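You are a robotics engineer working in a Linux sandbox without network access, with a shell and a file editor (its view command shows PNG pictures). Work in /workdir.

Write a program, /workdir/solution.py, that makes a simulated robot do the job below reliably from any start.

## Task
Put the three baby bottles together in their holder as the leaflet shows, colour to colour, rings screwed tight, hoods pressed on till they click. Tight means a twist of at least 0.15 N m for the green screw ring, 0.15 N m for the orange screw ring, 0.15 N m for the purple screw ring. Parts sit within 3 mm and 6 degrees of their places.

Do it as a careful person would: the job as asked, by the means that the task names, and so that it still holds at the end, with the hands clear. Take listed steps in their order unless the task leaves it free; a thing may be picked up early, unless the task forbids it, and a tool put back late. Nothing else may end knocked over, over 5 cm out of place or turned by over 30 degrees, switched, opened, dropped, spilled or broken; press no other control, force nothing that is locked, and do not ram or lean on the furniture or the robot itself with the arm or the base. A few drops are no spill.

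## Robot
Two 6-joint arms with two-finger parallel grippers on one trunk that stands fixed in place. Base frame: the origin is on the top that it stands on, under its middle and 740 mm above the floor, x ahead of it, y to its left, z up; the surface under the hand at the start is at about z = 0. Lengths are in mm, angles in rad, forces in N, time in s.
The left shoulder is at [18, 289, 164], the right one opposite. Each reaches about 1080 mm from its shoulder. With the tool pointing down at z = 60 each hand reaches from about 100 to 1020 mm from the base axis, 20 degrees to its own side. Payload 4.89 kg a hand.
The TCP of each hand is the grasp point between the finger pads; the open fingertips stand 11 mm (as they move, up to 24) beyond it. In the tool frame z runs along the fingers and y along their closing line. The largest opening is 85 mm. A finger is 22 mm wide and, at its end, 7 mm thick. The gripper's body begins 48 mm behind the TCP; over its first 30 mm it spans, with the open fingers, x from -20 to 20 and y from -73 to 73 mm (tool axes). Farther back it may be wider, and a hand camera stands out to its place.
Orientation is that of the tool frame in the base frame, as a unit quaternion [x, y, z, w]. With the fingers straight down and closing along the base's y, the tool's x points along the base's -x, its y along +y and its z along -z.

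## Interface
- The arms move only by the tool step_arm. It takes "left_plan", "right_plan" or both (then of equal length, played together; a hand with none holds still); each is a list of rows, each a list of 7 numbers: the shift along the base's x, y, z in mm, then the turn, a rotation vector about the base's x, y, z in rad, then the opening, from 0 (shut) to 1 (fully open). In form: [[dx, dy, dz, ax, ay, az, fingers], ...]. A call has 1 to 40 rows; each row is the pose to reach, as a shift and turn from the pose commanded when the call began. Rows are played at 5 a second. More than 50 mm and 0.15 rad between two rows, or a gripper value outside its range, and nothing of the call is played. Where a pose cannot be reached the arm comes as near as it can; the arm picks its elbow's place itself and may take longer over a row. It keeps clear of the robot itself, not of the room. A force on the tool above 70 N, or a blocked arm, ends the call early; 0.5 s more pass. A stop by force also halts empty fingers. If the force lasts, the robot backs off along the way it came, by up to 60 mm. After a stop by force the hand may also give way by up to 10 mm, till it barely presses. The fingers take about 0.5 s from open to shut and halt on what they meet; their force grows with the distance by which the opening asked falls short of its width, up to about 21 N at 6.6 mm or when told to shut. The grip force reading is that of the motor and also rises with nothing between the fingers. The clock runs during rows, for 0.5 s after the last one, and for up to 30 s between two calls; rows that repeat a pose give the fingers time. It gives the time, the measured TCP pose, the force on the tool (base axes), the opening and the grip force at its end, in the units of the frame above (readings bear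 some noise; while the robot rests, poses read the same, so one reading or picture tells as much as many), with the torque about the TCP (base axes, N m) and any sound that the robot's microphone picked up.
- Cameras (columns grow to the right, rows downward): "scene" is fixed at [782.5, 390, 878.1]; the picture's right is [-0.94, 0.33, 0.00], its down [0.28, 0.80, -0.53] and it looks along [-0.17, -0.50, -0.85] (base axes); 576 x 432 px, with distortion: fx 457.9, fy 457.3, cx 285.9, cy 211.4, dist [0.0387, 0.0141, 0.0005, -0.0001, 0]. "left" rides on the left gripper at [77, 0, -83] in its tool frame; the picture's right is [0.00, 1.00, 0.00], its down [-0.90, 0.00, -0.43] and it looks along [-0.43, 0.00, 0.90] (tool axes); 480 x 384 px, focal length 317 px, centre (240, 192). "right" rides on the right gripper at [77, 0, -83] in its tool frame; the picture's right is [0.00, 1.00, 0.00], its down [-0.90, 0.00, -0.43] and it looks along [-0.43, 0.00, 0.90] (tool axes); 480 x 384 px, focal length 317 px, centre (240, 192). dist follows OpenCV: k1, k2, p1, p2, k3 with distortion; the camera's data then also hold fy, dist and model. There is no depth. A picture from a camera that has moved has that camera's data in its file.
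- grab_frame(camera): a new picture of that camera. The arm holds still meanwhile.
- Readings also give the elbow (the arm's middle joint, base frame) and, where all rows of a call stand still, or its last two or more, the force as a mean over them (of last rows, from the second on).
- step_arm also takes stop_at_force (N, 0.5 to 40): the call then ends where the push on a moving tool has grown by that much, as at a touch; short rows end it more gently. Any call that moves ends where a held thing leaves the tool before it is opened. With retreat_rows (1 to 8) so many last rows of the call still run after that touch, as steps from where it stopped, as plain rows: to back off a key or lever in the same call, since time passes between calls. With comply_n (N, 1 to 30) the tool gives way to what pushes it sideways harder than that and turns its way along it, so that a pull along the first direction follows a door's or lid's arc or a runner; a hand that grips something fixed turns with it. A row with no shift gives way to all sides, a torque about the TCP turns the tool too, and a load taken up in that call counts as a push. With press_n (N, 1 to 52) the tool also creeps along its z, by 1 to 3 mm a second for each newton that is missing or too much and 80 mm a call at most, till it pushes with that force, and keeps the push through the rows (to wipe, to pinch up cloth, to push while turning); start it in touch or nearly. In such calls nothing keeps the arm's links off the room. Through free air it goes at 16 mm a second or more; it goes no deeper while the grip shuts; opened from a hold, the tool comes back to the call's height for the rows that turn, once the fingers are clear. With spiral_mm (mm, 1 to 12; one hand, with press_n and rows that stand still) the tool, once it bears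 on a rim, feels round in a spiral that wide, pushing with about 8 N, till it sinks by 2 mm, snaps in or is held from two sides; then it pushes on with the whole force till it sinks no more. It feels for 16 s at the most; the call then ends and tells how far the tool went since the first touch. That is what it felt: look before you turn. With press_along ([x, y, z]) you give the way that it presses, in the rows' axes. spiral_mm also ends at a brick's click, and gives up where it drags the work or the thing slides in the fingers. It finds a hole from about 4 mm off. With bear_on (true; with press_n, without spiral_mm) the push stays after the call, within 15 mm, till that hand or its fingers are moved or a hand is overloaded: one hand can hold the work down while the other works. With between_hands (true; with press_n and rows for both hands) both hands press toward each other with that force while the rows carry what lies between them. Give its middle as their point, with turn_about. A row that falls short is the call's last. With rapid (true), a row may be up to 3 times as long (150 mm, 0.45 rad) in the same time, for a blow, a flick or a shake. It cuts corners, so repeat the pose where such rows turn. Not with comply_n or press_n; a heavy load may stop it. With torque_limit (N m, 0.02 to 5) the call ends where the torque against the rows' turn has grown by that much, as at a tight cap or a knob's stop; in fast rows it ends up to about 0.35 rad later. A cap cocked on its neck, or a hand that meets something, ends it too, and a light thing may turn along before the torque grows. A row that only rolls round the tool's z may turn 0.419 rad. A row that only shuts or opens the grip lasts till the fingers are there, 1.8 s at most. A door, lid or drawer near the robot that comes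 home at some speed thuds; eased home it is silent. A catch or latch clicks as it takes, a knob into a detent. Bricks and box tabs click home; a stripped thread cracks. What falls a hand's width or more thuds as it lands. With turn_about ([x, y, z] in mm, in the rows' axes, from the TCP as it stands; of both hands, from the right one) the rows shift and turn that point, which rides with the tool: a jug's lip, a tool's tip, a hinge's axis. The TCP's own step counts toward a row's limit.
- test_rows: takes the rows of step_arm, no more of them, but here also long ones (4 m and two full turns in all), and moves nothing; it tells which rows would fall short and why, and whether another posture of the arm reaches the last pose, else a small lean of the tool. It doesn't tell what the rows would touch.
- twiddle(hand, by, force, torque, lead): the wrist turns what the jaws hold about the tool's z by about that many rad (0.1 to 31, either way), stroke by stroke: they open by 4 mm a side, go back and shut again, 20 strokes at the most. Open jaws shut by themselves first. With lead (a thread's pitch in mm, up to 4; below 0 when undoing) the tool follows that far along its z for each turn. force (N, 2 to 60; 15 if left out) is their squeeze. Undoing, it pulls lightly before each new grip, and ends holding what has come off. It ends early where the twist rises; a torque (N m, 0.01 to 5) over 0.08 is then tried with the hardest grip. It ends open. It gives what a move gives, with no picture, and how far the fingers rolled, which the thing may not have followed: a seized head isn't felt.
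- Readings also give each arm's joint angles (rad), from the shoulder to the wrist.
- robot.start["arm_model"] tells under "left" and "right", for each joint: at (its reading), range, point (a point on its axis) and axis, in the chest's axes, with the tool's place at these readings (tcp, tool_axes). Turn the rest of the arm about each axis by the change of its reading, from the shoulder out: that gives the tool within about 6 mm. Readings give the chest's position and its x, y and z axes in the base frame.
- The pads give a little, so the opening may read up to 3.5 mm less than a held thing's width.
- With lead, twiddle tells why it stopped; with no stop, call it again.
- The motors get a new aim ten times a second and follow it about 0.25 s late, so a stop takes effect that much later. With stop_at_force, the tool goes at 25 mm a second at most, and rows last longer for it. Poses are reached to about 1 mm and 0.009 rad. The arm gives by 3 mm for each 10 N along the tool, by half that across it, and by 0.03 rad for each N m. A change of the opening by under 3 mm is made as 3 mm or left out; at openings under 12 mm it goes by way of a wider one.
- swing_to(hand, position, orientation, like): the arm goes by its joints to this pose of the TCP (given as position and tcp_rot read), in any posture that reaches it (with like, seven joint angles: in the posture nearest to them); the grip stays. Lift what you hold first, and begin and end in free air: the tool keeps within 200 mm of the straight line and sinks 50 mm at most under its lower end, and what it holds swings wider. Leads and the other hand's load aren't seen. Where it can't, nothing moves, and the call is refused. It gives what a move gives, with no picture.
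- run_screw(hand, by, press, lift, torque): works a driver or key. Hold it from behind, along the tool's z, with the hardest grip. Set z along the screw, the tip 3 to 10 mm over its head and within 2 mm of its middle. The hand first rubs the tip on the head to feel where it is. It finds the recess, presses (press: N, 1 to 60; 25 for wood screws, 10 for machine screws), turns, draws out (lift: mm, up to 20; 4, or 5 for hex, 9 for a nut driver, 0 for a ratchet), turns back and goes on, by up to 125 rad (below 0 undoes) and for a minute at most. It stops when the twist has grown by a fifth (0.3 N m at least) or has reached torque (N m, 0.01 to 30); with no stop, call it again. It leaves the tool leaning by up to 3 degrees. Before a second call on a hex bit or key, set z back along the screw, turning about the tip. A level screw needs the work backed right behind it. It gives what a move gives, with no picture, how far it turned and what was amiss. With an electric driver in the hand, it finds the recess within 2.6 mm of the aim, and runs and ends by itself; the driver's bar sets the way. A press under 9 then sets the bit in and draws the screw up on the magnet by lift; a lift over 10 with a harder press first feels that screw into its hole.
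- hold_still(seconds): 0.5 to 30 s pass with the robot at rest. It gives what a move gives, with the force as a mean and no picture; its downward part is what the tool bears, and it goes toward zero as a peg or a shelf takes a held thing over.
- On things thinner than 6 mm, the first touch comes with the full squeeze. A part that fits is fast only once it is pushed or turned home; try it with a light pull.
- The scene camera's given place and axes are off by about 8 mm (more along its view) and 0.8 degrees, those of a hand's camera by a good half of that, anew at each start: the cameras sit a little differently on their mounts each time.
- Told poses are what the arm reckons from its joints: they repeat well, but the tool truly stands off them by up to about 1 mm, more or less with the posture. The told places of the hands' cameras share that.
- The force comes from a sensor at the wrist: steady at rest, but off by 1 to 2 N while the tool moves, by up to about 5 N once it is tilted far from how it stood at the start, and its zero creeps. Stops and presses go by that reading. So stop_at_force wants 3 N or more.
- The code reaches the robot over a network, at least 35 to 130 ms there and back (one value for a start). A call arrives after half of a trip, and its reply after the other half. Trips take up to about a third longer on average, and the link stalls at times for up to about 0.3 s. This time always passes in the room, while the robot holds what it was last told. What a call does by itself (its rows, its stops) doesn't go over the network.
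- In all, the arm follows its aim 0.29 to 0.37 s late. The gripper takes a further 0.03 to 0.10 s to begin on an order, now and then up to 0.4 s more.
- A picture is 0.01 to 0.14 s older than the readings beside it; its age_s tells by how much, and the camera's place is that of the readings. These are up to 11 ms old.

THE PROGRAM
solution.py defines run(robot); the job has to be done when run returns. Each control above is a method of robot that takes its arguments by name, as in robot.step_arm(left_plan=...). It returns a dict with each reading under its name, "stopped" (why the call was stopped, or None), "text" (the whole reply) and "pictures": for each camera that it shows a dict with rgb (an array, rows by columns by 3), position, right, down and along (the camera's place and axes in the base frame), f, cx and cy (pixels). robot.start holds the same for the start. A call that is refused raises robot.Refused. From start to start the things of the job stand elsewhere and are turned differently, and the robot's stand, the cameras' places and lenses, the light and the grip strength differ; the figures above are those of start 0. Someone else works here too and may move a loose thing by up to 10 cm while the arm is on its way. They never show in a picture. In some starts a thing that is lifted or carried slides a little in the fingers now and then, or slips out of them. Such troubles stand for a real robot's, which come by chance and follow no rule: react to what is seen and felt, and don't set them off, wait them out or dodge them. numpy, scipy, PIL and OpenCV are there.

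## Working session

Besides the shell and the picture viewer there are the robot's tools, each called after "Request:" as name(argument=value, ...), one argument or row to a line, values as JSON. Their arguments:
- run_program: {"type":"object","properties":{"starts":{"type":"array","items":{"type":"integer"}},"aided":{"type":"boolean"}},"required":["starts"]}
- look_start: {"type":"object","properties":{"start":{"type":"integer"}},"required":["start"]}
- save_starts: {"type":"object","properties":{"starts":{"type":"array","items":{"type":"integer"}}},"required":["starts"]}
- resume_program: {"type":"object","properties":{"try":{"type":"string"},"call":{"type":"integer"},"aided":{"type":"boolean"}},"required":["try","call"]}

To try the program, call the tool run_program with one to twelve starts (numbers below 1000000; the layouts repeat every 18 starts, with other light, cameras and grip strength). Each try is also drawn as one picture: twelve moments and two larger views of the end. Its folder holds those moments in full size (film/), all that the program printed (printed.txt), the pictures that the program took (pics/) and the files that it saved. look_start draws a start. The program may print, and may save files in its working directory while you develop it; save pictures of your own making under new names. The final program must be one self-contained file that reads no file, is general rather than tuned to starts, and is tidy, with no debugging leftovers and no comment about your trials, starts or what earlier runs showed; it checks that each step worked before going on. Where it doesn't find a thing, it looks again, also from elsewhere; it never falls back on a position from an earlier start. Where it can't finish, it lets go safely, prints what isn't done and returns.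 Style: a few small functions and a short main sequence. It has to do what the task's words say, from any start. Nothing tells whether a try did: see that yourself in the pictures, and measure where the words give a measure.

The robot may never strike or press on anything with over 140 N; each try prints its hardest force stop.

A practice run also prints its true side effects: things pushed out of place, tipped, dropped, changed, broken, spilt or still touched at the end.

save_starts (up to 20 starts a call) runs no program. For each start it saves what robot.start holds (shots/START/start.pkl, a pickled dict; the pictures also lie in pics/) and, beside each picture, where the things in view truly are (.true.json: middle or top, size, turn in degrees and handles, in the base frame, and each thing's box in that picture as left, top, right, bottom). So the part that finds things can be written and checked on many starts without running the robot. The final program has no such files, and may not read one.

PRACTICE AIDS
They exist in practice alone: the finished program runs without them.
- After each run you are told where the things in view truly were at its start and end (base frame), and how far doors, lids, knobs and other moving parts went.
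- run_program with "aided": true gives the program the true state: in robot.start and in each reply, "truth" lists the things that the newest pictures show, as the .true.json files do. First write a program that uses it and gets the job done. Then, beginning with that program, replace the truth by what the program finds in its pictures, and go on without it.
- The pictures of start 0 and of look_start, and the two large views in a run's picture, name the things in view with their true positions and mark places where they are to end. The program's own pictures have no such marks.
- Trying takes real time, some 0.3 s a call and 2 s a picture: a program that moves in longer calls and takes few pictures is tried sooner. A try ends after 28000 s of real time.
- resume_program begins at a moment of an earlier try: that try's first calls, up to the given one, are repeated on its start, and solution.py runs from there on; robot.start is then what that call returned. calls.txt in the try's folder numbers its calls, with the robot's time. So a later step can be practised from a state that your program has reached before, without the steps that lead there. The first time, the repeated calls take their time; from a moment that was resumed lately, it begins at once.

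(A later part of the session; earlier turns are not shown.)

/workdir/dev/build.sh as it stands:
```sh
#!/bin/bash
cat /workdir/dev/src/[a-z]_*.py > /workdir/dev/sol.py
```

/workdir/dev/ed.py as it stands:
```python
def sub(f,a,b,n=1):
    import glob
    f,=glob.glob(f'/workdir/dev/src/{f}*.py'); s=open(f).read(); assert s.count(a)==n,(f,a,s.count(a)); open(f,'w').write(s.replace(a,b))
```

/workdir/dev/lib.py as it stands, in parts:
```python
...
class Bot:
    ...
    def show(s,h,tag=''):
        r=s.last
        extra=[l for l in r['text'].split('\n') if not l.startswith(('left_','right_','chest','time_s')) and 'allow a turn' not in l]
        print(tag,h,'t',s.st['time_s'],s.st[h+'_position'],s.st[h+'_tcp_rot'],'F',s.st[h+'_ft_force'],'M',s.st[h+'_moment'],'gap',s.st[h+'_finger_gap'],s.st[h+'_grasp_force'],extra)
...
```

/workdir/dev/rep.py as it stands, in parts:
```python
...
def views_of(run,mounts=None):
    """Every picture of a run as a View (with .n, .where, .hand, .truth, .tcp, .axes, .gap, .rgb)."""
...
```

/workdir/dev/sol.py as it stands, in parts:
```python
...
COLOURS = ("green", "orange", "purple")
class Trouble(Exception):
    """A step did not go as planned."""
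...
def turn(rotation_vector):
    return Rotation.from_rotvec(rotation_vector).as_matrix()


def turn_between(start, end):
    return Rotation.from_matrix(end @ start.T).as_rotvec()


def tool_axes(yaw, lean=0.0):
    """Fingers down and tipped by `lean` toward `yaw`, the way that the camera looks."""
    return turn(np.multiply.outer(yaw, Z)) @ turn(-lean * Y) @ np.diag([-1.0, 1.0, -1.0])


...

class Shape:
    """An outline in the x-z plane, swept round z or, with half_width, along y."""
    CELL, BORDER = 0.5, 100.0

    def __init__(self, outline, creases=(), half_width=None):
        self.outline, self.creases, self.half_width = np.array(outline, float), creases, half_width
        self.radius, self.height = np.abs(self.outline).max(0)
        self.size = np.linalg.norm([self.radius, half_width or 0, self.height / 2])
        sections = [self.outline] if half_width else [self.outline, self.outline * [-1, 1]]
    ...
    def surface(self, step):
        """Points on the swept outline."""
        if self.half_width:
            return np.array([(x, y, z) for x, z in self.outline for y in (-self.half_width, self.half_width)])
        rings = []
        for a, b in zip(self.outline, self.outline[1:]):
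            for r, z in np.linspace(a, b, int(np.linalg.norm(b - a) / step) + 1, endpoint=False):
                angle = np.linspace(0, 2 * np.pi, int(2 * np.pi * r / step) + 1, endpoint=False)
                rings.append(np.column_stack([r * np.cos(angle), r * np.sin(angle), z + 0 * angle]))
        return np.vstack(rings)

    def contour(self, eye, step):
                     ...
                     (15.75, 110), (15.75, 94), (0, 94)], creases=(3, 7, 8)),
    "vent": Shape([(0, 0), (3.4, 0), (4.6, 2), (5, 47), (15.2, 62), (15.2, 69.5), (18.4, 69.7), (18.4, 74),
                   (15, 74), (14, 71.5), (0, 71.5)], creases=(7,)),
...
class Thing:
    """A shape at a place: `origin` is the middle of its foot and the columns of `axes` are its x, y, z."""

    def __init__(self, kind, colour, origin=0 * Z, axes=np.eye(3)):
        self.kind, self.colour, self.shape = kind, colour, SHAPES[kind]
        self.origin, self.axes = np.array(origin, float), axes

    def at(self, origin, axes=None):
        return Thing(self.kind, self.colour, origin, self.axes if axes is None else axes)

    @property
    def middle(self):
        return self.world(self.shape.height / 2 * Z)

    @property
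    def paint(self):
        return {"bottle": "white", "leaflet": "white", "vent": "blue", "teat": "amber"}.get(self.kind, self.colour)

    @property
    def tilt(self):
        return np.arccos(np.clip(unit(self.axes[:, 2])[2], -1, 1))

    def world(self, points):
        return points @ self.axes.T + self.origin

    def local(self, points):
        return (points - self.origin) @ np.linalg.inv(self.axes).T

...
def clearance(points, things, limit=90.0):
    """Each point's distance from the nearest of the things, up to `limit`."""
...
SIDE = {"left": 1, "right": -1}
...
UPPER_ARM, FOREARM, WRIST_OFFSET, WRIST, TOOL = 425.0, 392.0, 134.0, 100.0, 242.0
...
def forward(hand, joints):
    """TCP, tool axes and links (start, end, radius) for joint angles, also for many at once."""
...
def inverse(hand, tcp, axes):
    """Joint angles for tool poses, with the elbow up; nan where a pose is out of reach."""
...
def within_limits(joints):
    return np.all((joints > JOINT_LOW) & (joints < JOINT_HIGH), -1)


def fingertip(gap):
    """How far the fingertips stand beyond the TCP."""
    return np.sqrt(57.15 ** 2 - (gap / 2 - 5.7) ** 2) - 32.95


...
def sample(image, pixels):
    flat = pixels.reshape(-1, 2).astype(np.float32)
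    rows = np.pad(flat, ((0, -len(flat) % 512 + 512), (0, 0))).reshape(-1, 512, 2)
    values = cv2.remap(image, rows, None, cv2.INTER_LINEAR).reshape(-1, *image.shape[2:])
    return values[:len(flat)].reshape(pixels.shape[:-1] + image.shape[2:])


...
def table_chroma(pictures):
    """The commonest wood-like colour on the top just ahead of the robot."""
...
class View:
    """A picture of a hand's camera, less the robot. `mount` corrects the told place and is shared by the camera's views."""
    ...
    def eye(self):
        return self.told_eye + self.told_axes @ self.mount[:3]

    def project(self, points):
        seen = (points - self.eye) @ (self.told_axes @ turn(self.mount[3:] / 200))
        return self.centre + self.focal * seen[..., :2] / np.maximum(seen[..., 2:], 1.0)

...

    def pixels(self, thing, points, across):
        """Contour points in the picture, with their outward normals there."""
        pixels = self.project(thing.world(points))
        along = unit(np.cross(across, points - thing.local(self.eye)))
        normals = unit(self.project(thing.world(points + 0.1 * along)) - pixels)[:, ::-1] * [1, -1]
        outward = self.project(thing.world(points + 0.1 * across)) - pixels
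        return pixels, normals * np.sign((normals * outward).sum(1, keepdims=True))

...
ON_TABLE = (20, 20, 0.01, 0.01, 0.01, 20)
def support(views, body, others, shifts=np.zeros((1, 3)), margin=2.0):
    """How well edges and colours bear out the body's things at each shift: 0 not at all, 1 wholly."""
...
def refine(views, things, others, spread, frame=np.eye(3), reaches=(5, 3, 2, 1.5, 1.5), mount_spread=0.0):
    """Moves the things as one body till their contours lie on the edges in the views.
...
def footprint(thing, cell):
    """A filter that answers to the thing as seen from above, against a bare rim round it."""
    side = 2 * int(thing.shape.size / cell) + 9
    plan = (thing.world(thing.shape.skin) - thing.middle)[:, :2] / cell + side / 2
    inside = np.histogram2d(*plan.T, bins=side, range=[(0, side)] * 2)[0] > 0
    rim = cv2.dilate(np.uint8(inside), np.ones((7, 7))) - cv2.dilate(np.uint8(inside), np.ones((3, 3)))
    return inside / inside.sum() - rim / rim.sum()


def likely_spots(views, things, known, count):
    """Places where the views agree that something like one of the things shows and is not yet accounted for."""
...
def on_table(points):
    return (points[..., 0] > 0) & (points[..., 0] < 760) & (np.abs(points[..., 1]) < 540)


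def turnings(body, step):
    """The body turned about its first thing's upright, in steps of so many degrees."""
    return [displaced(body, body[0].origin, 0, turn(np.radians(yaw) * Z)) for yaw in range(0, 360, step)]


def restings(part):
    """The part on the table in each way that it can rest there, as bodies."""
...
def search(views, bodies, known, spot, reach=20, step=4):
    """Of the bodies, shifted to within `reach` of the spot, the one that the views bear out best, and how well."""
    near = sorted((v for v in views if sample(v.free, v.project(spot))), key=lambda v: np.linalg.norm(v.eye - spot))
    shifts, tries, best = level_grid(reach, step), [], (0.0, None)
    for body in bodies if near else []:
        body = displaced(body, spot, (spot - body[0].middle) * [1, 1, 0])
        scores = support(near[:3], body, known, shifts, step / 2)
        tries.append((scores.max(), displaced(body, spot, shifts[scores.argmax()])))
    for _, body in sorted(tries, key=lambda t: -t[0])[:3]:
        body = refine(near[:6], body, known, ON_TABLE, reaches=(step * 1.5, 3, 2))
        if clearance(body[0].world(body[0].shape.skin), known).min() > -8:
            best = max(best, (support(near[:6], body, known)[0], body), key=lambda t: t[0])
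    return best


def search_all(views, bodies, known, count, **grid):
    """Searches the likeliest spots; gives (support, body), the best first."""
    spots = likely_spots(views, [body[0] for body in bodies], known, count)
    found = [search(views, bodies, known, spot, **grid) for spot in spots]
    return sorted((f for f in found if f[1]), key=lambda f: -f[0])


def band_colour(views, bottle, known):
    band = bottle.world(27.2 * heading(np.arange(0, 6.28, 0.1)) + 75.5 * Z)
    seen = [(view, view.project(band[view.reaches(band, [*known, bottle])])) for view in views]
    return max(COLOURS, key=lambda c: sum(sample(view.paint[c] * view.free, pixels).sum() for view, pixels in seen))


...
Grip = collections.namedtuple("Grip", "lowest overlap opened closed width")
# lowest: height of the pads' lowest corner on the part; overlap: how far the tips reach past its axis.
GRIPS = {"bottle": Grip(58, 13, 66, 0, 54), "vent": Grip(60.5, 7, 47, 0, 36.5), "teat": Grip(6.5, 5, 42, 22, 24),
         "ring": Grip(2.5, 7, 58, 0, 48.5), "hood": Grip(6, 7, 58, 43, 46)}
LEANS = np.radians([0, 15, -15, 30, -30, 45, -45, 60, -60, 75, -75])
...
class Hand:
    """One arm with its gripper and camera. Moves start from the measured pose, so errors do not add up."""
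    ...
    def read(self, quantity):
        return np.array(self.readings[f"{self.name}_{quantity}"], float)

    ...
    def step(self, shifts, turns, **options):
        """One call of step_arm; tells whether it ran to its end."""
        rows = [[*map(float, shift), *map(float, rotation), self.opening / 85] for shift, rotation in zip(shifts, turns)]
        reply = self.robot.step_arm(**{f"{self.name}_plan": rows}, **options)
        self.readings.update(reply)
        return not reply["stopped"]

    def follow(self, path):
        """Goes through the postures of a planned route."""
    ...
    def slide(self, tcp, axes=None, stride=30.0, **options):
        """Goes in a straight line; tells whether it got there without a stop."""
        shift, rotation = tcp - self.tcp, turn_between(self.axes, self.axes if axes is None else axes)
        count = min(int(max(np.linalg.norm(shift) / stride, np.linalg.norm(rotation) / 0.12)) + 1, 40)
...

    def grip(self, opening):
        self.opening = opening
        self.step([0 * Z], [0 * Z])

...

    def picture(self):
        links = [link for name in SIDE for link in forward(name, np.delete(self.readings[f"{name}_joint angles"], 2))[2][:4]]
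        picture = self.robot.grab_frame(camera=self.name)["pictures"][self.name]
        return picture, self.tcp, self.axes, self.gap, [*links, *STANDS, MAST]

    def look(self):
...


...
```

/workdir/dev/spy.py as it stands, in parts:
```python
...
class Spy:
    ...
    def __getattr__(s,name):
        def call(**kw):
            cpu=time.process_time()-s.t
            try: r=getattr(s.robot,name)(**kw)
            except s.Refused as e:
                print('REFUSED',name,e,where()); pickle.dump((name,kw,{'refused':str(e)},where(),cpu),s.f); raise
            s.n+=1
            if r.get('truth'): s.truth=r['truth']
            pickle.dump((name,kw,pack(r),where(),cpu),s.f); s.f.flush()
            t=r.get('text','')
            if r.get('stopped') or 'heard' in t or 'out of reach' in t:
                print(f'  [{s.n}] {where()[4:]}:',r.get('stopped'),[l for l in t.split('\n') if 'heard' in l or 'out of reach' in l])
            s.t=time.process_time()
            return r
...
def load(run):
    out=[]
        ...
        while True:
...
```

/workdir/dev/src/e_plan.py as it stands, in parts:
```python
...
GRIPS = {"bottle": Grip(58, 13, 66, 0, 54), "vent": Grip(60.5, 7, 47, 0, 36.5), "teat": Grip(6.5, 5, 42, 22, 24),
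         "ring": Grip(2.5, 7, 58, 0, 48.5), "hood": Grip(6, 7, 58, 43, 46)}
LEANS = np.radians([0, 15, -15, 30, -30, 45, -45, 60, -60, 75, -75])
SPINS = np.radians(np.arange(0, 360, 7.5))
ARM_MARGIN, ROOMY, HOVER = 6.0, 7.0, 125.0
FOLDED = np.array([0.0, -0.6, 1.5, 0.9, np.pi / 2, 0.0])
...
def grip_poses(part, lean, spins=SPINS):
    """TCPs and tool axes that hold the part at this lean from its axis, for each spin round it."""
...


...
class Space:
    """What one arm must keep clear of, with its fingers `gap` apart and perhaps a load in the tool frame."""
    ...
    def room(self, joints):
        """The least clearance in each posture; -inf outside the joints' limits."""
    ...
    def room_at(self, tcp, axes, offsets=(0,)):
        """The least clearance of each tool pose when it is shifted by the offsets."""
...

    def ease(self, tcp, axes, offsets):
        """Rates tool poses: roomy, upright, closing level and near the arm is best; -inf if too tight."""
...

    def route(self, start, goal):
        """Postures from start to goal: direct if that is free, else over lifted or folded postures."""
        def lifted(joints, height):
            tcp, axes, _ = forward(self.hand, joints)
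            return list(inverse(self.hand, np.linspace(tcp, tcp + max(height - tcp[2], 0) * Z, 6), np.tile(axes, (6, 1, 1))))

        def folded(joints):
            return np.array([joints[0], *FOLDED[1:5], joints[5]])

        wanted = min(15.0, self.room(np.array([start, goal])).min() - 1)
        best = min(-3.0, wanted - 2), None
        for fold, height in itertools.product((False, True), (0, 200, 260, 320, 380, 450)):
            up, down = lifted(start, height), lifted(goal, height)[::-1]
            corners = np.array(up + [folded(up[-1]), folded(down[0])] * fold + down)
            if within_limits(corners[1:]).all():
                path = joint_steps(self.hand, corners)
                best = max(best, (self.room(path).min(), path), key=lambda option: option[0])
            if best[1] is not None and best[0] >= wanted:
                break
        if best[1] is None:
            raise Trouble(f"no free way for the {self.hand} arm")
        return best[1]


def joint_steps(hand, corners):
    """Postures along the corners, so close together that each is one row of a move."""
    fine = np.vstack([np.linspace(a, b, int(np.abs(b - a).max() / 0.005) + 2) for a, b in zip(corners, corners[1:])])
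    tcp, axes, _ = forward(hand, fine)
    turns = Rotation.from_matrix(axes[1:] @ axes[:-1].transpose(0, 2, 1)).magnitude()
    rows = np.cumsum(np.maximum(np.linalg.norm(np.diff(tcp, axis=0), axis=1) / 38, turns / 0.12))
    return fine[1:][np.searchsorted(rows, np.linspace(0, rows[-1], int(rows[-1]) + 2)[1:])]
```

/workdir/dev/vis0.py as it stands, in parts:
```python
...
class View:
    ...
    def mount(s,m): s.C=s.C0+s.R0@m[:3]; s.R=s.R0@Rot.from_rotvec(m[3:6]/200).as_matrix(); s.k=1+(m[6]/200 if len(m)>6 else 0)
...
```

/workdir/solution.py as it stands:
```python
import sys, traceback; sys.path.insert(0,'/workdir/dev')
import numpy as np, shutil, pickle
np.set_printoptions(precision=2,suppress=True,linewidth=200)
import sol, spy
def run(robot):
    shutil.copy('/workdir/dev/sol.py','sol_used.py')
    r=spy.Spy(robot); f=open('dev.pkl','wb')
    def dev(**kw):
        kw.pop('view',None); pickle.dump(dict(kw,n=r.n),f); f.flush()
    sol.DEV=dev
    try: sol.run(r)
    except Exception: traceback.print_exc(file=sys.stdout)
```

View /workdir/runs/019_start27/film.png

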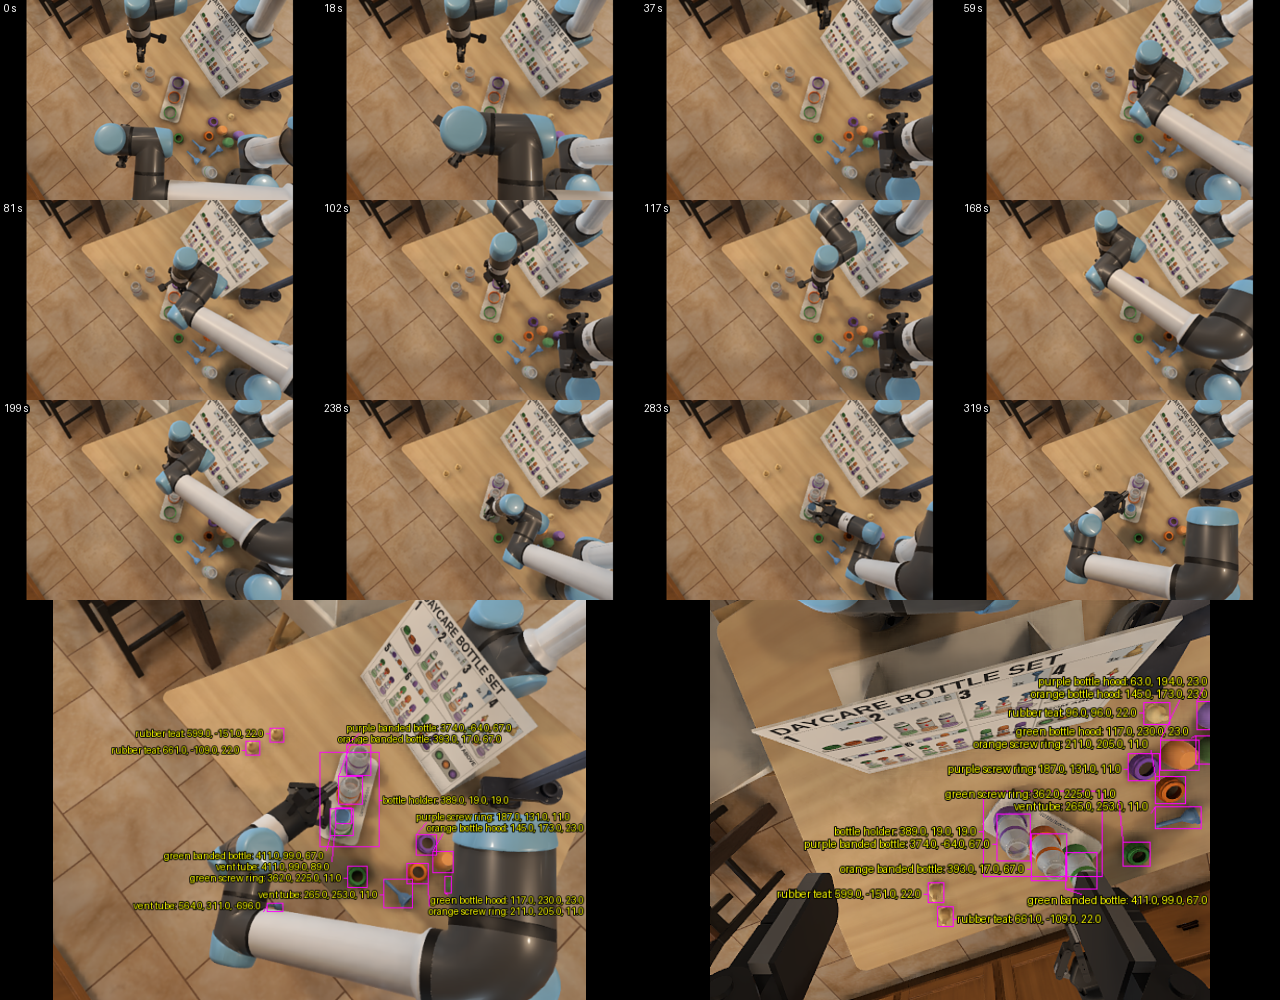

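```bash
cd /workdir; python - <<'E'
import sys; sys.path.insert(0,'dev')
from ed import sub
sub('a','''        """Points on the swept outline."""
        if self.half_width:
            return np.array([(x, y, z) for x, z in self.outline for y in (-self.half_width, self.half_width)])
        rings = []
        for a, b in zip(self.outline, self.outline[1:]):
            for r, z in np.linspace(a, b, int(np.linalg.norm(b - a) / step) + 1, endpoint=False):
                angle = np.linspace(0, 2 * np.pi, int(2 * np.pi * r / step) + 1, endpoint=False)
                rings.append(np.column_stack([r * np.cos(angle), r * np.sin(angle), z + 0 * angle]))
        return np.vstack(rings)
''','''        """Points on the swept outline."""
        points = []
        for a, b in zip(self.outline, self.outline[1:]):
            for r, z in np.linspace(a, b, int(np.linalg.norm(b - a) / step) + 1, endpoint=False):
                if self.half_width:
                    points += [(r, y, z) for y in np.arange(-self.half_width, self.half_width, step)]
                else:
                    points += [(r * np.cos(angle), r * np.sin(angle), z) for angle in circle(r, step)]
        return np.array(points)
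''')
sub('a','''            angle = np.linspace(0, 2 * np.pi, int(2 * np.pi * r / step) + 1, endpoint=False)
''','''            angle = circle(r, step)
''')
sub('a','''class Shape:''','''def circle(radius, step):
    return np.linspace(0, 2 * np.pi, int(2 * np.pi * radius / step) + 1, endpoint=False)


class Shape:''')
sub('a','''    "vent": Shape(''','''    "band": Shape([(27, 70), (27.1, 70), (27.1, 81), (27, 81), (27, 70)]),
    "vent": Shape(''')
sub('a','''    def world(self, points):''','''    @property
    def top(self):
        return self.world(self.shape.height * Z)

    @property
    def pieces(self):
        """The thing, paint by paint."""
        return [self, Thing("band", self.colour, self.origin, self.axes)] if self.kind == "bottle" else [self]

    def world(self, points):''')
sub('d','''    inside = np.histogram2d(*plan.T, bins=side, range=[(0, side)] * 2)[0] > 0
    rim = cv2.dilate(np.uint8(inside), np.ones((7, 7))) - cv2.dilate(np.uint8(inside), np.ones((3, 3)))
''','''    hits = np.uint8(np.histogram2d(*plan.T, bins=side, range=[(0, side)] * 2)[0] > 0)
    inside = cv2.morphologyEx(hits, cv2.MORPH_CLOSE, np.ones((3, 3)))
    rim = cv2.dilate(inside, np.ones((7, 7))) - cv2.dilate(inside, np.ones((3, 3)))
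''')
sub('c','''    def pixels(self, thing''','''    def shows(self, thing, others):
        """Whether most of the thing is in plain sight."""
        points = thing.world(thing.shape.skin[::3])
        in_picture = sample(self.free, self.project(points))
        return in_picture.mean() > 0.75 and (in_picture * self.reaches(points, others)).mean() > 0.75

    def pixels(self, thing''')
s=open('dev/src/e_plan.py').read()
a=s.index('    def route(')
s=s[:a]+'''    def route(self, start, goal):
        """Postures from start to goal: low and straight if that is free, else lifted, swung or folded."""
        def lifted(joints, height):
            tcp, axes, _ = forward(self.hand, joints)
            return list(inverse(self.hand, np.linspace(tcp, tcp + max(height - tcp[2], 0) * Z, 6), axes))

        def folded(joints):
            return np.array([joints[0], *FOLDED[1:5], joints[5]])

        wanted = min(15.0, self.room(np.array([start, goal])).min() - 1)
        best = min(-3.0, wanted - 2), None
        for way, height in itertools.product(("straight", "swung", "folded"), (0, 150, 200, 240, 280, 330, 390, 450)):
            up, down = lifted(start, height), lifted(goal, height)[::-1]
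            corners = np.array(up + [folded(up[-1]), folded(down[0])] * (way == "folded") + down)
            if within_limits(corners[1:]).all():
                path = joint_steps(self.hand, corners, way == "straight")
                best = max(best, (self.room(path).min(), path), key=lambda option: option[0])
            if best[0] >= wanted:
                break
        if best[1] is None:
            raise Trouble(f"no free way for the {self.hand} arm")
        return best[1]


def joint_steps(hand, corners, straight=False):
    """Postures along the corners, so close together that each is one row of a move."""
    counts = (np.abs(np.diff(corners, axis=0)).max(1) / 0.005).astype(int) + 2
    tcp, axes, _ = forward(hand, np.vstack(list(map(np.linspace, corners, corners[1:], counts))))
    if straight:
        ends = forward(hand, np.array(corners))[0]
        tcp = np.vstack(list(map(np.linspace, ends, ends[1:], counts)))
    fine = inverse(hand, tcp, axes)
    strides = [np.linalg.norm(np.diff(tcp, axis=0), axis=1) / 38, np.abs(np.diff(fine, axis=0)).max(1) / 0.14,
               np.linalg.norm(turn_between(axes[:-1], axes[1:]), axis=1) / 0.12]
    rows = np.cumsum(np.minimum(np.nanmax(strides, 0), 1))
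    return fine[1:][np.searchsorted(rows, np.linspace(0, rows[-1], int(rows[-1]) + 2)[1:])]
'''
s=s.replace("ARM_MARGIN, ROOMY, HOVER = 6.0, 7.0, 125.0","ARM_MARGIN, ROOMY, LIFT = 6.0, 7.0, 65.0")
open('dev/src/e_plan.py','w').write(s)
sub('a','''end @ start.T)''','''end @ np.swapaxes(start, -1, -2))''')
sub('f','''    def grip(self, opening):''','''    def carry(self, part):
        """Takes note that the part, where it now is, rides with the tool."""
        self.load = part.at(self.axes.T @ (part.origin - self.tcp), self.axes.T @ part.axes)

    def aim(self, goal, like):
        """The tool pose, turned like `like`, that brings the load to the goal."""
        axes = Rotation.align_vectors(goal.axes[:, 2], like @ self.load.axes[:, 2])[0].as_matrix() @ like
        return goal.origin - axes @ self.load.origin, axes

    def grip(self, opening):''')
sub('f','''    def picture(self):''','''    def press(self, force, **options):
        self.step(np.zeros((6, 3)), np.zeros((6, 3)), press_n=force, **options)

    def picture(self):''')
E
cat > dev/src/g_table.py <<'E'


# ---------------------------------------------------------------- the table as the robot knows it

STEPS = ("bottle", "vent", "teat", "ring", "hood")
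SEAT = {"bottle": 12.0, "vent": 52.0, "teat": 124.0, "ring": 110.5, "hood": 127.0}
LET_GO = {"bottle": 12.0, "vent": 62.5, "teat": 124.0, "ring": 117.0, "hood": 127.5}
ENTRY = {"bottle": 36.0, "vent": 70.0, "teat": 14.0, "ring": 58.0, "hood": 50.0}
SURE = {"bottle": 0.45, "vent": 0.45, "teat": 0.27, "ring": 0.5, "hood": 0.5}
SOCKET_PITCH = 84.0


class Table:
    """The leaflet, the holder with what has been put into it, and the loose parts."""

    def __init__(self):
        self.fixed, self.loose, self.trace = [], [], 400 * X
        self.holder = [Thing("socket", colour, (SOCKET_PITCH * place, 0, 12))
                       for colour, place in (("orange", 0), ("green", -1), ("purple", 1))]

    def things(self, but=()):
        plate = Thing("plate", None, self.holder[0].origin * [1, 1, 0], self.holder[0].axes)
        return [t for t in (*self.fixed, plate, *self.holder, *self.loose) if t not in but]

    def stack(self, colour):
        return [t for t in self.holder if t.colour == colour]

    def place_for(self, kind, colour, heights=LET_GO):
        """The part as it is to stand on top of that colour's stack."""
        return Thing(kind, colour, [*self.stack(colour)[-1].top[:2], heights[kind]])

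    def open_colours(self, kind):
        return [c for c in COLOURS if kind not in [t.kind for t in self.stack(c)]]

    def missing(self):
        """The parts that are neither in the holder nor known to be on the table."""
        lacking = [Thing(kind, None if kind in ("vent", "teat") else colour)
                   for kind in STEPS for colour in self.open_colours(kind)]
        for part in self.loose:
            lacking.remove(next(t for t in lacking if (t.kind, t.colour) == (part.kind, part.colour)))
        return lacking

    def find_leaflet(self, views):
        found = search_all(views, turnings([Thing("leaflet", None)], 6), [], 2, reach=120, step=12)
        if not found or found[0][0] < 0.35:
            raise Trouble("the leaflet's stand is not to be seen")
        board = found[0][1][0]
        self.fixed = [board, Thing("ribs", None, board.origin, board.axes)]

    def find_holder(self, views):
        found = search_all(views, turnings(self.holder, 6), self.fixed, 3, reach=16)
        if not found or found[0][0] < 0.35:
            raise Trouble("the holder is not to be seen")
        self.holder = found[0][1]

    def follow_holder(self, views, held=()):
        """Renews the holder's place; tells whether it is still about where it was."""
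        others = [*self.fixed, *self.loose, *held]
        holder = refine(views, self.holder, others, (4, 4, 0.01, 0.01, 0.01, 2), reaches=(8, 5, 3, 2, 1.5))
        score = support(views, holder, others)[0]
        print("  holder", holder[0].origin - self.holder[0].origin, round(score, 2))  # DEV
        if score > 0.3:
            self.holder = holder
        return score > 0.3

    def find_parts(self, views):
        """Adds those of the missing parts that the views show."""
        for paint in dict.fromkeys(t.paint for t in self.missing()):
            kinds = {t.kind: t for t in self.missing() if t.paint == paint}
            bodies = [body for part in kinds.values() for body in restings(part)]
            for score, (part,) in search_all(views, bodies, self.things(), 5, reach=8 + bodies[0][0].shape.size // 3):
                if part.kind == "bottle":
                    part.colour = band_colour(views, part, self.things())
                wanted = any((t.kind, t.colour) == (part.kind, part.colour) for t in self.missing())
                apart = clearance(part.world(part.shape.skin), self.loose).min() > -6
                if score > SURE[part.kind] and wanted and apart:
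                    print("  found", part.kind, part.colour, part.middle, np.degrees(part.tilt).round(), round(score, 2))  # DEV
                    self.loose.append(part)

    def review(self, views):
        """Renews the places of the loose parts in sight, and forgets those that are no longer there."""
        for part in list(self.loose):
            others = self.things(but=[part])
            showing = [view for view in views if view.shows(part, others)]
            if not showing:
                continue
            score, found = search(showing, [[part]], others, part.middle, reach=8, step=2)
            if score < 1.4 * SURE[part.kind]:
                score, found = search(showing, [[part], *restings(part)], others, part.middle, reach=9, step=3)
            if score > 0.8 * SURE[part.kind]:
                part.origin, part.axes = found[0].origin, found[0].axes
            else:
                print("  gone", part.kind, part.colour, part.middle, round(score, 2))  # DEV
                self.loose.remove(part)
                self.trace = part.middle
        self.find_parts(views)
E
rm dev/src/g_job.py
cat > dev/src/h_cell.py <<'E'


# ---------------------------------------------------------------- moving and looking

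class Cell:
    """Both arms and the table. One arm works at a time; the other waits folded."""

    def __init__(self, robot):
        readings = dict(robot.start)
        self.hands = [Hand(robot, name, readings) for name in SIDE]
        self.table = Table()

    def other(self, hand):
        return self.hands[hand is self.hands[0]]

    def space(self, hand, gap=None, but=()):
        """What the hand must keep clear of while the other arm is parked."""
        other = self.other(hand)
        tcp, axes, links = forward(other.name, other.parked)
        arm = [*links, (tcp - 95 * axes[:, 2], tcp - 20 * axes[:, 2], 105)]
        return Space(hand.name, self.table.things(but), arm, hand.gap if gap is None else gap, hand.load)

    def park(self, hand):
        if np.abs(hand.joints - hand.parked).max() > 0.1:
            hand.follow(self.space(hand).route(hand.joints, hand.parked))

    def go(self, hand, tcp, axes):
        """Takes the tool to a pose by a free way, after the other arm has made room."""
        self.park(self.other(hand))
        hand.follow(self.space(hand).route(hand.joints, inverse(hand.name, tcp, axes)))

    def inspect(self, hand, point, like, distance):
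        """A view of the point from a free place, with the tool as nearly as may be turned like `like`."""
        axes = np.concatenate([[like], *(tool_axes(SPINS[::3], lean) for lean in LEANS[[0, 3, 4]])])
        costs = np.linalg.norm(turn_between(like, axes), axis=1)
        options = sorted(itertools.product(range(len(axes)), (0, 40, 90, 150, 220)), key=lambda o: costs[o[0]] + o[1] / 250)
        space = self.space(hand)
        for batch in np.array_split(options, 12):
            turned, depth = axes[batch[:, 0]], distance + batch[:, 1:]
            tcp = point - (52 - 0.3 * depth) * turned[..., 0] - depth * turned[..., 2]
            sight = np.linspace(point, tcp + turned @ CAMERA, 20, axis=1)[:, 5:]
            free = (space.room_at(tcp, turned) > 8) & (clearance(sight, self.table.fixed).min(1) > 15)
            if free.any():
                self.go(hand, tcp[free.argmax()], turned[free.argmax()])
                return hand.look()
        raise Trouble(f"the {hand.name} camera cannot get a view")

    def two_views(self, hand, point, distance, apart):
        """Views of the point with the fingers down, so many rad apart."""
        yaw = np.arctan2(-hand.axes[0, 1], hand.axes[1, 1]) + np.pi
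        second = yaw - apart * np.sign(hand.joints[5] * SIDE[hand.name])
        return [self.inspect(hand, point, tool_axes(angle + np.pi), distance) for angle in (yaw, second)]

    def look_round(self, hand):
        """Lifts the hand without swinging the arm and takes pictures all round the wrist."""
        high, pictures = np.array([hand.joints[0], -0.12, 1.42, 1.3, np.pi / 2, 0.0]), []
        for roll in (-2.6, -1.3, 0.0, 1.3, 2.6):
            hand.follow(joint_steps(hand.name, [hand.joints, high + roll * np.eye(6)[5]]))
            pictures.append(hand.picture())
        hand.follow(joint_steps(hand.name, [hand.joints, hand.parked]))
        hand.wood = table_chroma([picture[0] for picture in pictures])
        return [View(*picture, hand.mount, hand.wood) for picture in pictures]

    def survey(self):
        """Looks round from high up, corrects the cameras on the holder and finds the parts."""
        table, views = self.table, {hand: self.look_round(hand) for hand in self.hands}
        table.find_leaflet(sum(views.values(), []))
        table.find_holder(sum(views.values(), []))
        for hand in self.hands:
            views[hand] += [self.inspect(hand, table.holder[0].middle, tool_axes(yaw), distance)
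                            for yaw, distance in ((2.7, 260), (1.5, 160), (0, 200), (-1.5, 200), (-2.6, 160))]
            table.holder = refine(views[hand], table.holder, table.fixed, ON_TABLE,
                                  reaches=(14, 10, 6, 4, 3, 2, 1.5, 1.5), mount_spread=5.0)
            print("mount", hand.name, hand.mount, table.holder[0].origin)  # DEV
        table.find_leaflet(sum(views.values(), []))
        table.find_parts(sum(views.values(), []))

    def look_for_missing(self):
        """Searches the table from above, outward from where a part was last known, till none is missing."""
        spots = [np.array([x, y, 0.0]) for x in (150, 380, 610) for y in (-390, -130, 130, 390)]
        trace = self.table.trace * [1, 1, 0]
        for spot in [trace, *sorted(spots, key=lambda s: np.linalg.norm(s - trace))]:
            if self.table.missing():
                print("look", spot, [(t.kind, t.colour) for t in self.table.missing()])  # DEV
                with contextlib.suppress(Trouble):
                    self.table.review(self.two_views(self.hands[int(spot[1] < -60)], spot, 230, 2.8))
        for part in self.table.missing():
            raise Trouble(f"a {part.kind} is nowhere to be seen")

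    def sight(self, hand, colour, like):
        """Measures the top of a stack with the hand that is to work there, for the arms reckon a little differently."""
        table = self.table
        views = [self.inspect(hand, table.stack(colour)[-1].middle, like, 100)]
        if not table.follow_holder(views):
            table.find_holder(self.two_views(hand, table.holder[0].origin, 300, 2.8))
            raise Trouble("the holder has been moved")
        body = [t for t in table.stack(colour)[-2:] if t.kind != "bottle"]
        return refine(views, body, table.things(but=body), (1, 1, 0.01, 0.01, 0.01, 0.01), reaches=(4, 2, 1.5))[-1].top
E
cat > dev/src/i_job.py <<'E'


# ---------------------------------------------------------------- the job

Plan = collections.namedtuple("Plan", "hand part colour lean pick_spin place_spin")
TRIES = 6


def pick_ease(cell, hand, part, lean, spins=SPINS):
    tcp, axes = grip_poses(part, lean, spins)
    space = cell.space(hand, GRIPS[part.kind].opened, but=[part])
    return space.ease(tcp, axes, (0, -25 * axes[..., 2], -70 * axes[..., 2], LIFT * Z))


def choose(cell, kind):
    """The easiest way to take one of the loose parts of this kind to an open place."""
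    @functools.cache
    def place_ease(hand, colour, lean):
        space = cell.space(hand, GRIPS[kind].opened, but=cell.table.stack(colour))
        return space.ease(*grip_poses(cell.table.place_for(kind, colour), lean), (0, (ENTRY[kind] + 10) * Z))

    best, plan = -np.inf, None
    for lean, hand, part in itertools.product(LEANS, cell.hands, [t for t in cell.table.loose if t.kind == kind]):
        if best > 2 * ROOMY - 4 - 2 * lean ** 2:
            break
        picking = pick_ease(cell, hand, part, lean)
        for colour in cell.table.open_colours(kind):
            if part.colour in (colour, None) and picking.max() + ROOMY > best:
                placing = place_ease(hand, colour, lean)
                if picking.max() + placing.max() > best:
                    best = picking.max() + placing.max()
                    plan = Plan(hand, part, colour, lean, SPINS[picking.argmax()], SPINS[placing.argmax()])
    if not plan:
        raise Trouble(f"no free grip on a {kind}")
    print("plan", kind, plan.colour, plan.hand.name, plan.part.middle, np.degrees([plan.part.tilt, *plan[3:]]).round(), round(best, 1))  # DEV
    return plan


def grip_pose(cell, plan, views):
    """The planned grip on the part as the views show it."""
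    cell.table.review(views)
    if plan.part not in cell.table.loose or pick_ease(cell, plan.hand, plan.part, plan.lean, np.array([plan.pick_spin])) == -np.inf:
        raise Trouble(f"things at the {plan.part.kind} are not where they were")
    return grip_poses(plan.part, plan.lean, plan.pick_spin)


def pick(cell, plan):
    hand, part = plan.hand, plan.part
    views = [cell.inspect(hand, part.middle, grip_poses(part, plan.lean, plan.pick_spin)[1], 130)]
    tcp, axes = grip_pose(cell, plan, views)
    cell.go(hand, tcp - 70 * axes[:, 2], axes)
    tcp, axes = grip_pose(cell, plan, [hand.look()])
    hand.slide(tcp - 55 * axes[:, 2], axes)
    if hand.slide(tcp, axes, 5, stop_at_force=8):
        hand.grip(GRIPS[part.kind].closed)
    if abs(hand.gap - GRIPS[part.kind].width) > 3:
        hand.grip(GRIPS[part.kind].opened)
        hand.slide(tcp - 70 * axes[:, 2], axes)
        raise Trouble(f"the fingers did not close on the {part.kind}")
    cell.table.loose.remove(part)
    hand.carry(part)
    hand.load.origin[1], hand.source = 0, part
    hand.slide(hand.tcp + LIFT * Z, stride=15)
    check_load(hand, hand.look())


def check_load(hand, view):
    """Makes sure that the part is in the fingers, and takes note if it has slid."""
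    DEV(what="load", hand=hand.name, mount=hand.mount.copy(), load=(hand.load.kind, hand.load.colour, hand.load.origin.copy(), hand.load.axes.copy()))  # DEV
    if not hand.holding:
        raise Trouble(f"the {hand.load.kind} has left the fingers")
    print("  load", hand.gap, support([view], hand.held.pieces, []))  # DEV


def lower(hand, tcp, axes):
    """Lowers the load gently to the pose, or till it meets something; tells how far short it stays."""
    if hand.slide(tcp + 12 * Z, axes, 5, stop_at_force=6):
        hand.slide(tcp - 1 * Z, axes, 2, stop_at_force=5)
    print("  lowered", hand.tcp - tcp, hand.read("ft_force"))  # DEV
    return hand.tcp[2] - tcp[2]


def let_go(hand, rise):
    hand.grip(GRIPS[hand.load.kind].opened)
    hand.load = None
    hand.slide(hand.tcp + rise * Z, stride=15)


def place(cell, hand, goal, like):
    entry = ENTRY[goal.kind]
    tcp, axes = hand.aim(goal, like)
    cell.go(hand, tcp + (entry + 10) * Z, axes)
    for attempt in range(3):
        view = hand.look()
        check_load(hand, view)
        tcp, axes = hand.aim(goal, like)
        hand.slide(tcp + entry * Z, axes)
        short = lower(hand, tcp, axes)
        if short > 2.5 and attempt:
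            hand.press(8, press_along=[0, 0, -1], spiral_mm=5)
            short = hand.tcp[2] - tcp[2]
        if short < 2.5 and hand.holding:
            return let_go(hand, entry + 10)
        hand.slide(tcp + (entry + 10) * Z, axes, 10)
    raise Trouble(f"the {goal.kind} does not go into its place")


def verify(cell, hand, part):
    """Checks from two sides that the part sits in its place; if it does not, it counts as loose again."""
    table = cell.table
    table.holder.append(part)
    views, others = cell.two_views(hand, part.top, 90, 1.5), table.things(but=[part])
    seen = refine(views, part.pieces, others, (3, 3, 2, 4, 4, 0.01), reaches=(8, 5, 3, 2, 1.5))
    score, off = support(views, seen, others)[0], np.linalg.norm(seen[0].middle - part.middle)
    print("  verify", seen[0].middle - part.middle, np.degrees(seen[0].tilt).round(1), round(score, 2))  # DEV
    if score < 0.8 * SURE[part.kind] or off > 4 or seen[0].tilt > np.radians(6):
        table.holder.remove(part)
        table.trace = part.middle
        if score > SURE[part.kind]:
            table.loose.append(Thing(part.kind, hand.source.colour, seen[0].origin, seen[0].axes))
        raise Trouble(f"the {part.kind} does not sit in its place")


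def fit(cell, kind):
    """Takes one part of the kind to its place and tells the colour of its stack."""
    cell.look_for_missing()
    plan = choose(cell, kind)
    hand, goal = plan.hand, cell.table.place_for(kind, plan.colour)
    like = grip_poses(goal, plan.lean, plan.place_spin)[1]
    hand.grip(GRIPS[kind].opened)
    goal.origin[:2] = cell.sight(hand, plan.colour, like if kind != "vent" else tool_axes(plan.place_spin))[:2]
    pick(cell, plan)
    place(cell, hand, goal, like)
    verify(cell, hand, goal.at([*goal.origin[:2], (LET_GO if kind == "ring" else SEAT)[kind]]))
    return plan.colour


def widest_sweep(cell, tcp, colour):
    """The hand that can turn farthest clockwise about the upright through tcp, its first axes and the angle."""
    best = 0, None
    for hand in sorted(cell.hands, key=lambda h: np.abs(h.joints - h.parked).max() < 0.1):
        joints = np.tile(inverse(hand.name, tcp, tool_axes(0.0)), (59, 1))
        joints[:, 5] = SIDE[hand.name] * np.linspace(2.9, -2.9, 59)
        if within_limits(joints).all():
            axes = forward(hand.name, joints)[1]
            free = cell.space(hand, 54, cell.table.stack(colour)).room_at(tcp, axes, (-8 * Z, 60 * Z)) > 0
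            for start, stop in np.flatnonzero(np.diff(np.r_[0, free, 0])).reshape(-1, 2):
                if stop - start > best[0]:
                    best = stop - start, (hand, axes[start], (stop - start - 1) * 0.1)
    if best[0] < 15:
        raise Trouble("no room for the hand over the bottle")
    return best[1]


def screw(cell, colour):
    """Runs the ring down and tightens it. The fingertips bear on its shoulder, which keeps the bottle still."""
    above = 16 + fingertip(42.5)
    tcp = cell.table.stack(colour)[-1].origin + above * Z
    hand, first, sweep = widest_sweep(cell, tcp, colour)
    hand.grip(54)
    tcp[:2] = cell.sight(hand, colour, first)[:2]
    cell.go(hand, tcp + 60 * Z, first)
    for _ in range(8):
        idle = hand.read("moment")[2]
        hand.slide(tcp + 4 * Z, first, 5, stop_at_force=8)
        hand.slide(tcp + 1 * Z, first, 5, stop_at_force=8)
        hand.grip(0)
        hand.roll(0, 1, press_n=15)
        print("  start", hand.tcp, hand.gap, hand.read("ft_force"))  # DEV
        hand.roll(-(sweep - 0.8), 0.2, press_n=15)
        tcp[2] = hand.tcp[2]
        print("  stroke", hand.tcp, round(hand.read("moment")[2] - idle, 2), hand.read("ft_force"))  # DEV
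        if tcp[2] < SEAT["ring"] + above + 1.2:
            hand.press(46)
            for _ in range(2):
                hand.roll(-0.35, 0.05, press_n=46, torque_limit=0.4)
                print("  tight", hand.tcp, round(hand.read("moment")[2] - idle, 2), hand.read("ft_force"))  # DEV
            break
        hand.grip(54)
        hand.slide(tcp + 25 * Z)
        hand.follow(joint_steps(hand.name, [hand.joints, inverse(hand.name, tcp + 8 * Z, first)]))
    hand.grip(54)
    cell.table.stack(colour)[-1].origin[2] = SEAT["ring"]
    hand.slide(tcp + 90 * Z)


def click(cell, colour):
    """Presses the hood home with the shut fingers."""
    tcp = cell.table.stack(colour)[-1].top + fingertip(0) * Z
    hand, first, sweep = widest_sweep(cell, tcp, colour)
    axes = turn(-sweep / 2 * Z) @ first
    hand.grip(0)
    cell.go(hand, tcp + 25 * Z, axes)
    hand.slide(tcp - 3 * Z, axes, 3, stop_at_force=5)
    print("  touch", hand.tcp - tcp)  # DEV
    for force in (20, 35, 50):
        hand.press(force)
        print("  click", force, hand.tcp - tcp, hand.read("ft_force"), "heard" in hand.readings["text"])  # DEV
        if "heard" in hand.readings["text"]:
            break
    hand.slide(tcp + 70 * Z)


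def free_hands(cell):
    """Puts what a hand still holds back where it came from."""
    for hand in cell.hands:
        if hand.load and hand.holding:
            tcp, axes = hand.aim(hand.source, hand.axes_at_grip)
            cell.go(hand, tcp + LIFT * Z, axes)
            lower(hand, tcp, axes)
            let_go(hand, LIFT)
            cell.table.loose.append(hand.source)
        elif hand.load:
            cell.table.trace, hand.load = hand.tcp, None


def persist(action, cell, *arguments):
    """Tries the action till it works; raises what kept it from working if it never does."""
    for tries_left in reversed(range(TRIES)):
        try:
            free_hands(cell)
            return action(cell, *arguments)
        except Trouble as trouble:
            print("TROUBLE", trouble)  # DEV
            if not tries_left:
                raise


def DEV(**kw): pass  # DEV


def run(robot):
    cell = Cell(robot)
    cell.survey()
    for kind in STEPS:
        for _ in COLOURS:
            colour = persist(fit, cell, kind)
            if kind == "ring":
                persist(screw, cell, colour)
            if kind == "hood":
                persist(click, cell, colour)
    for hand in cell.hands:
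        cell.park(hand)
E
python - <<'E'
import sys; sys.path.insert(0,'/workdir/dev')
from ed import sub
sub('a','import functools','import contextlib\nimport functools')
sub('b','''UPPER_ARM, FOREARM''','''CAMERA = np.array([77.0, 0.0, -83.0])
UPPER_ARM, FOREARM''')
sub('f','''    @property
    def held(self):''','''    @property
    def holding(self):
        return abs(self.gap - GRIPS[self.load.kind].width) < 3 + 2 * (self.load.kind == "hood") and self.read("grasp_force") > 1.5

    @property
    def held(self):''')
sub('i','hand.load.origin[1], hand.source = 0, part','hand.load.origin[1], hand.source, hand.axes_at_grip = 0, part, hand.axes')
E
dev/build.sh
python - <<'E'
import sys; sys.path.insert(0,'/workdir/dev')
import spy
for r in ('011_start1',):
    import glob; print(glob.glob('/workdir/runs/01[0-3]*'))
E
grep -rh "grasp_force\|grip force" runs/01[0-3]_start1/printed.txt | head; cat > tmp/a.py <<'E'
import sys; sys.path.insert(0,'/workdir/dev')
from rep import *
for run in sys.argv[1:]:
    V=[v for v in views_of(run) if 'look_round' in v.where]
    tb=Table()
    found=search_all(V, turnings([Thing("leaflet", None)], 6), [], 3, reach=120, step=12)
    print(run,np.array(likely_spots(V,[b[0] for b in turnings([Thing("leaflet", None)], 6)],[],3))[:,:2].tolist(),[(round(s,2),b[0].origin[:2].round().tolist()) for s,b in found])
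E
time (python tmp/a.py 019_start1 019_start18 019_start20 & python tmp/a.py 019_start21 019_start23 019_start27; wait)
```

```text
['/workdir/runs/011_start1', '/workdir/runs/012_start1', '/workdir/runs/013_start1', '/workdir/runs/010_start1']
019_start21 [[185.0, 155.0], [170.0, -140.0], [235.0, -535.0]] [(np.float64(0.44), [151.0, -596.0]), (np.float64(0.36), [122.0, -91.0]), (np.float64(0.31), [164.0, 156.0])]
019_start23 [[145.0, -125.0], [180.0, 145.0], [180.0, -530.0]] [(np.float64(0.6), [219.0, -37.0]), (np.float64(0.35), [108.0, 119.0]), (np.float64(0.33), [82.0, -571.0])]
019_start27 [[205.0, -210.0], [605.0, -530.0], [155.0, -530.0]] [(np.float64(0.77), [194.0, -220.0]), (np.float64(0.44), [131.0, -533.0]), (np.float64(0.35), [673.0, -621.0])]
019_start1 [[330.0, -160.0], [230.0, -535.0], [180.0, 70.0]] [(np.float64(0.66), [281.0, -197.0]), (np.float64(0.42), [157.0, -597.0]), (np.float64(0.26), [173.0, -43.0])]
019_start18 [[275.0, -135.0], [170.0, -535.0], [545.0, -95.0]] [(np.float64(0.56), [211.0, -148.0]), (np.float64(0.35), [84.0, -583.0]), (np.float64(0.3), [600.0, -17.0])]
019_start20 [[275.0, -185.0], [145.0, -535.0], [185.0, 85.0]] [(np.float64(0.76), [272.0, -181.0]), (np.float64(0.35), [181.0, -606.0]), (np.float64(0.26), [164.0, -33.0])]
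real	0m17.410s
user	0m33.275s
sys	0m0.906s
```

```bash
cd /workdir; python - <<'E'
import sys; sys.path.insert(0,'/workdir/dev')
from ed import sub
sub('g','[], 2, reach=120, step=12)','[], 2, reach=192, step=12)')
sub('d','''        if clearance(body[0].world(body[0].shape.skin), known).min() > -8:''','''        if on_table(body[0].middle) and clearance(body[0].world(body[0].shape.skin), known).min() > -8:''')
sub('f','''abs(self.gap - GRIPS[self.load.kind].width) < 3 + 2 * (self.load.kind == "hood") and self.read("grasp_force") > 1.5''','''-1.5 < self.gap - GRIPS[self.load.kind].width < 4''')
sub('e','''"bottle": Grip(58, 13, 66, 0, 54), "vent": Grip(60.5, 7, 47, 0, 36.5), "teat": Grip(6.5, 5, 42, 22, 24),
         "ring": Grip(2.5, 7, 58, 0, 48.5)''','''"bottle": Grip(58, 13, 66, 0, 53), "vent": Grip(60.5, 7, 47, 0, 36), "teat": Grip(6.5, 5, 42, 22, 24),
         "ring": Grip(2.5, 7, 58, 0, 48)''')
sub('i','''        raise Trouble(f"the fingers did not close on the {part.kind}")''','''        raise Trouble(f"the fingers did not close on the {part.kind}")
    print("  gripped", hand.gap, hand.read("grasp_force"))  # DEV''')
sub('i','''print("  load", hand.gap, ''','''print("  load", hand.gap, hand.read("grasp_force"), ''')
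sub('i','''    if not hand.holding:
        raise Trouble(f"the {hand.load.kind} has left the fingers")
''','''    if not hand.holding:
        print("  gap", hand.gap, hand.read("grasp_force"))  # DEV
        raise Trouble(f"the {hand.load.kind} has left the fingers")
''')
E
dev/build.sh; cat > tmp/a.py <<'E'
import sys; sys.path.insert(0,'/workdir/dev')
from rep import *
for run in sys.argv[1:]:
    V=[v for v in views_of(run) if 'look_round' in v.where] if '_' in run else survey(int(run))[0]
    tb=Table()
    found=search_all(V, turnings([Thing("leaflet", None)], 6), [], 2, reach=192, step=12)
    tb.find_leaflet(V)
    f2=search_all(V, turnings(tb.holder, 6), tb.fixed, 2, reach=16)
    print(run,[(round(float(s),2),b[0].origin[:2].round().tolist()) for s,b in found],[(round(float(s),2),b[0].origin[:2].round().tolist()) for s,b in f2])
E
time (python tmp/a.py 019_start1 019_start18 019_start20 22 24 25 & python tmp/a.py 019_start21 019_start23 019_start27 26 30 34; wait)
```

```text
019_start1 [(0.66, [281.0, -197.0]), (0.23, [247.0, -390.0])] [(0.69, [505.0, -114.0]), (0.22, [492.0, 167.0])]
019_start18 [(0.56, [211.0, -148.0]), (0.35, [84.0, -338.0])] [(0.63, [504.0, -33.0]), (0.23, [485.0, 172.0])]
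019_start20 [(0.76, [272.0, -181.0]), (0.43, [107.0, -389.0])] [(0.72, [537.0, -90.0]), (0.21, [543.0, 159.0])]
22 [(0.67, [253.0, -21.0])] [(0.69, [561.0, -76.0]), (0.28, [485.0, 171.0])]
24 [(0.7, [226.0, -136.0]), (0.38, [67.0, -345.0])] [(0.83, [523.0, -135.0]), (0.26, [486.0, 161.0])]
25 [(0.59, [244.0, -2.0]), (0.5, [244.0, -7.0])] [(0.53, [534.0, -113.0]), (0.22, [490.0, 161.0])]
019_start21 [(0.7, [257.0, 15.0]), (0.63, [256.0, 16.0])] [(0.77, [522.0, -37.0]), (0.21, [548.0, 165.0])]
019_start23 [(0.6, [217.0, -38.0]), (0.6, [219.0, -37.0])] [(0.66, [513.0, -129.0]), (0.11, [672.0, 234.0])]
019_start27 [(0.77, [194.0, -220.0])] [(0.9, [393.0, 19.0]), (0.26, [147.0, 183.0])]
26 [(0.68, [241.0, 10.0]), (0.64, [238.0, 15.0])] [(0.72, [507.0, -60.0]), (0.26, [486.0, 172.0])]
30 [(0.73, [206.0, -238.0])] [(0.82, [387.0, 67.0]), (0.13, [215.0, 220.0])]
34 [(0.62, [191.0, -234.0])] [(0.57, [379.0, -16.0]), (0.26, [160.0, 147.0])]
real	1m23.923s
user	2m39.671s
sys	0m1.178s
```

```bash
cd /workdir; python - <<'E'
import sys; sys.path.insert(0,'/workdir/dev')
from ed import sub
sub('h','''        yaw = np.arctan2(-hand.axes[0, 1], hand.axes[1, 1]) + np.pi
        second = yaw - apart * np.sign(hand.joints[5] * SIDE[hand.name])
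        return [self.inspect(hand, point, tool_axes(angle + np.pi), distance) for angle in (yaw, second)]''','''        yaw = np.arctan2(-hand.axes[0, 1], hand.axes[1, 1])
        second = yaw - np.copysign(apart, hand.joints[5] * SIDE[hand.name])
        return [self.inspect(hand, point, tool_axes(angle), distance) for angle in (yaw, second)]''')
sub('g','self.fixed, 3, reach=16)','self.fixed, 2, reach=16)')
E
cat > dev/wrap.py <<'E'
import sys, traceback; sys.path.insert(0,'/workdir/dev')
import numpy as np, shutil, pickle, contextlib, time
np.set_printoptions(precision=1,suppress=True,linewidth=200)
import sol, spy
def run(robot):
    shutil.copy('/workdir/dev/sol.py','sol_used.py')
    r=spy.Spy(robot); f=open('dev.pkl','wb')
    def dev(**kw):
        pickle.dump(dict(kw,n=r.n),f); f.flush()
    sol.DEV=dev
    with open('dev.txt','w',buffering=1) as out, contextlib.redirect_stdout(out):
        try: sol.run(r)
        except Exception: traceback.print_exc(file=out)
    lines=open('dev.txt').read().split('\n')
    print('\n'.join([l for l in lines if l.startswith('TROUBLE')][:8]+lines[-2:]),'cpu',round(time.process_time()))
E
sed -i "s/r.get('stopped'),\[l/(r.get('stopped') or '').split(';')[0][:90],[l/" dev/spy.py
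dev/build.sh; cp dev/wrap.py solution.py; python -m pyflakes dev/sol.py
```

```text
python3.13: No module named pyflakes
```

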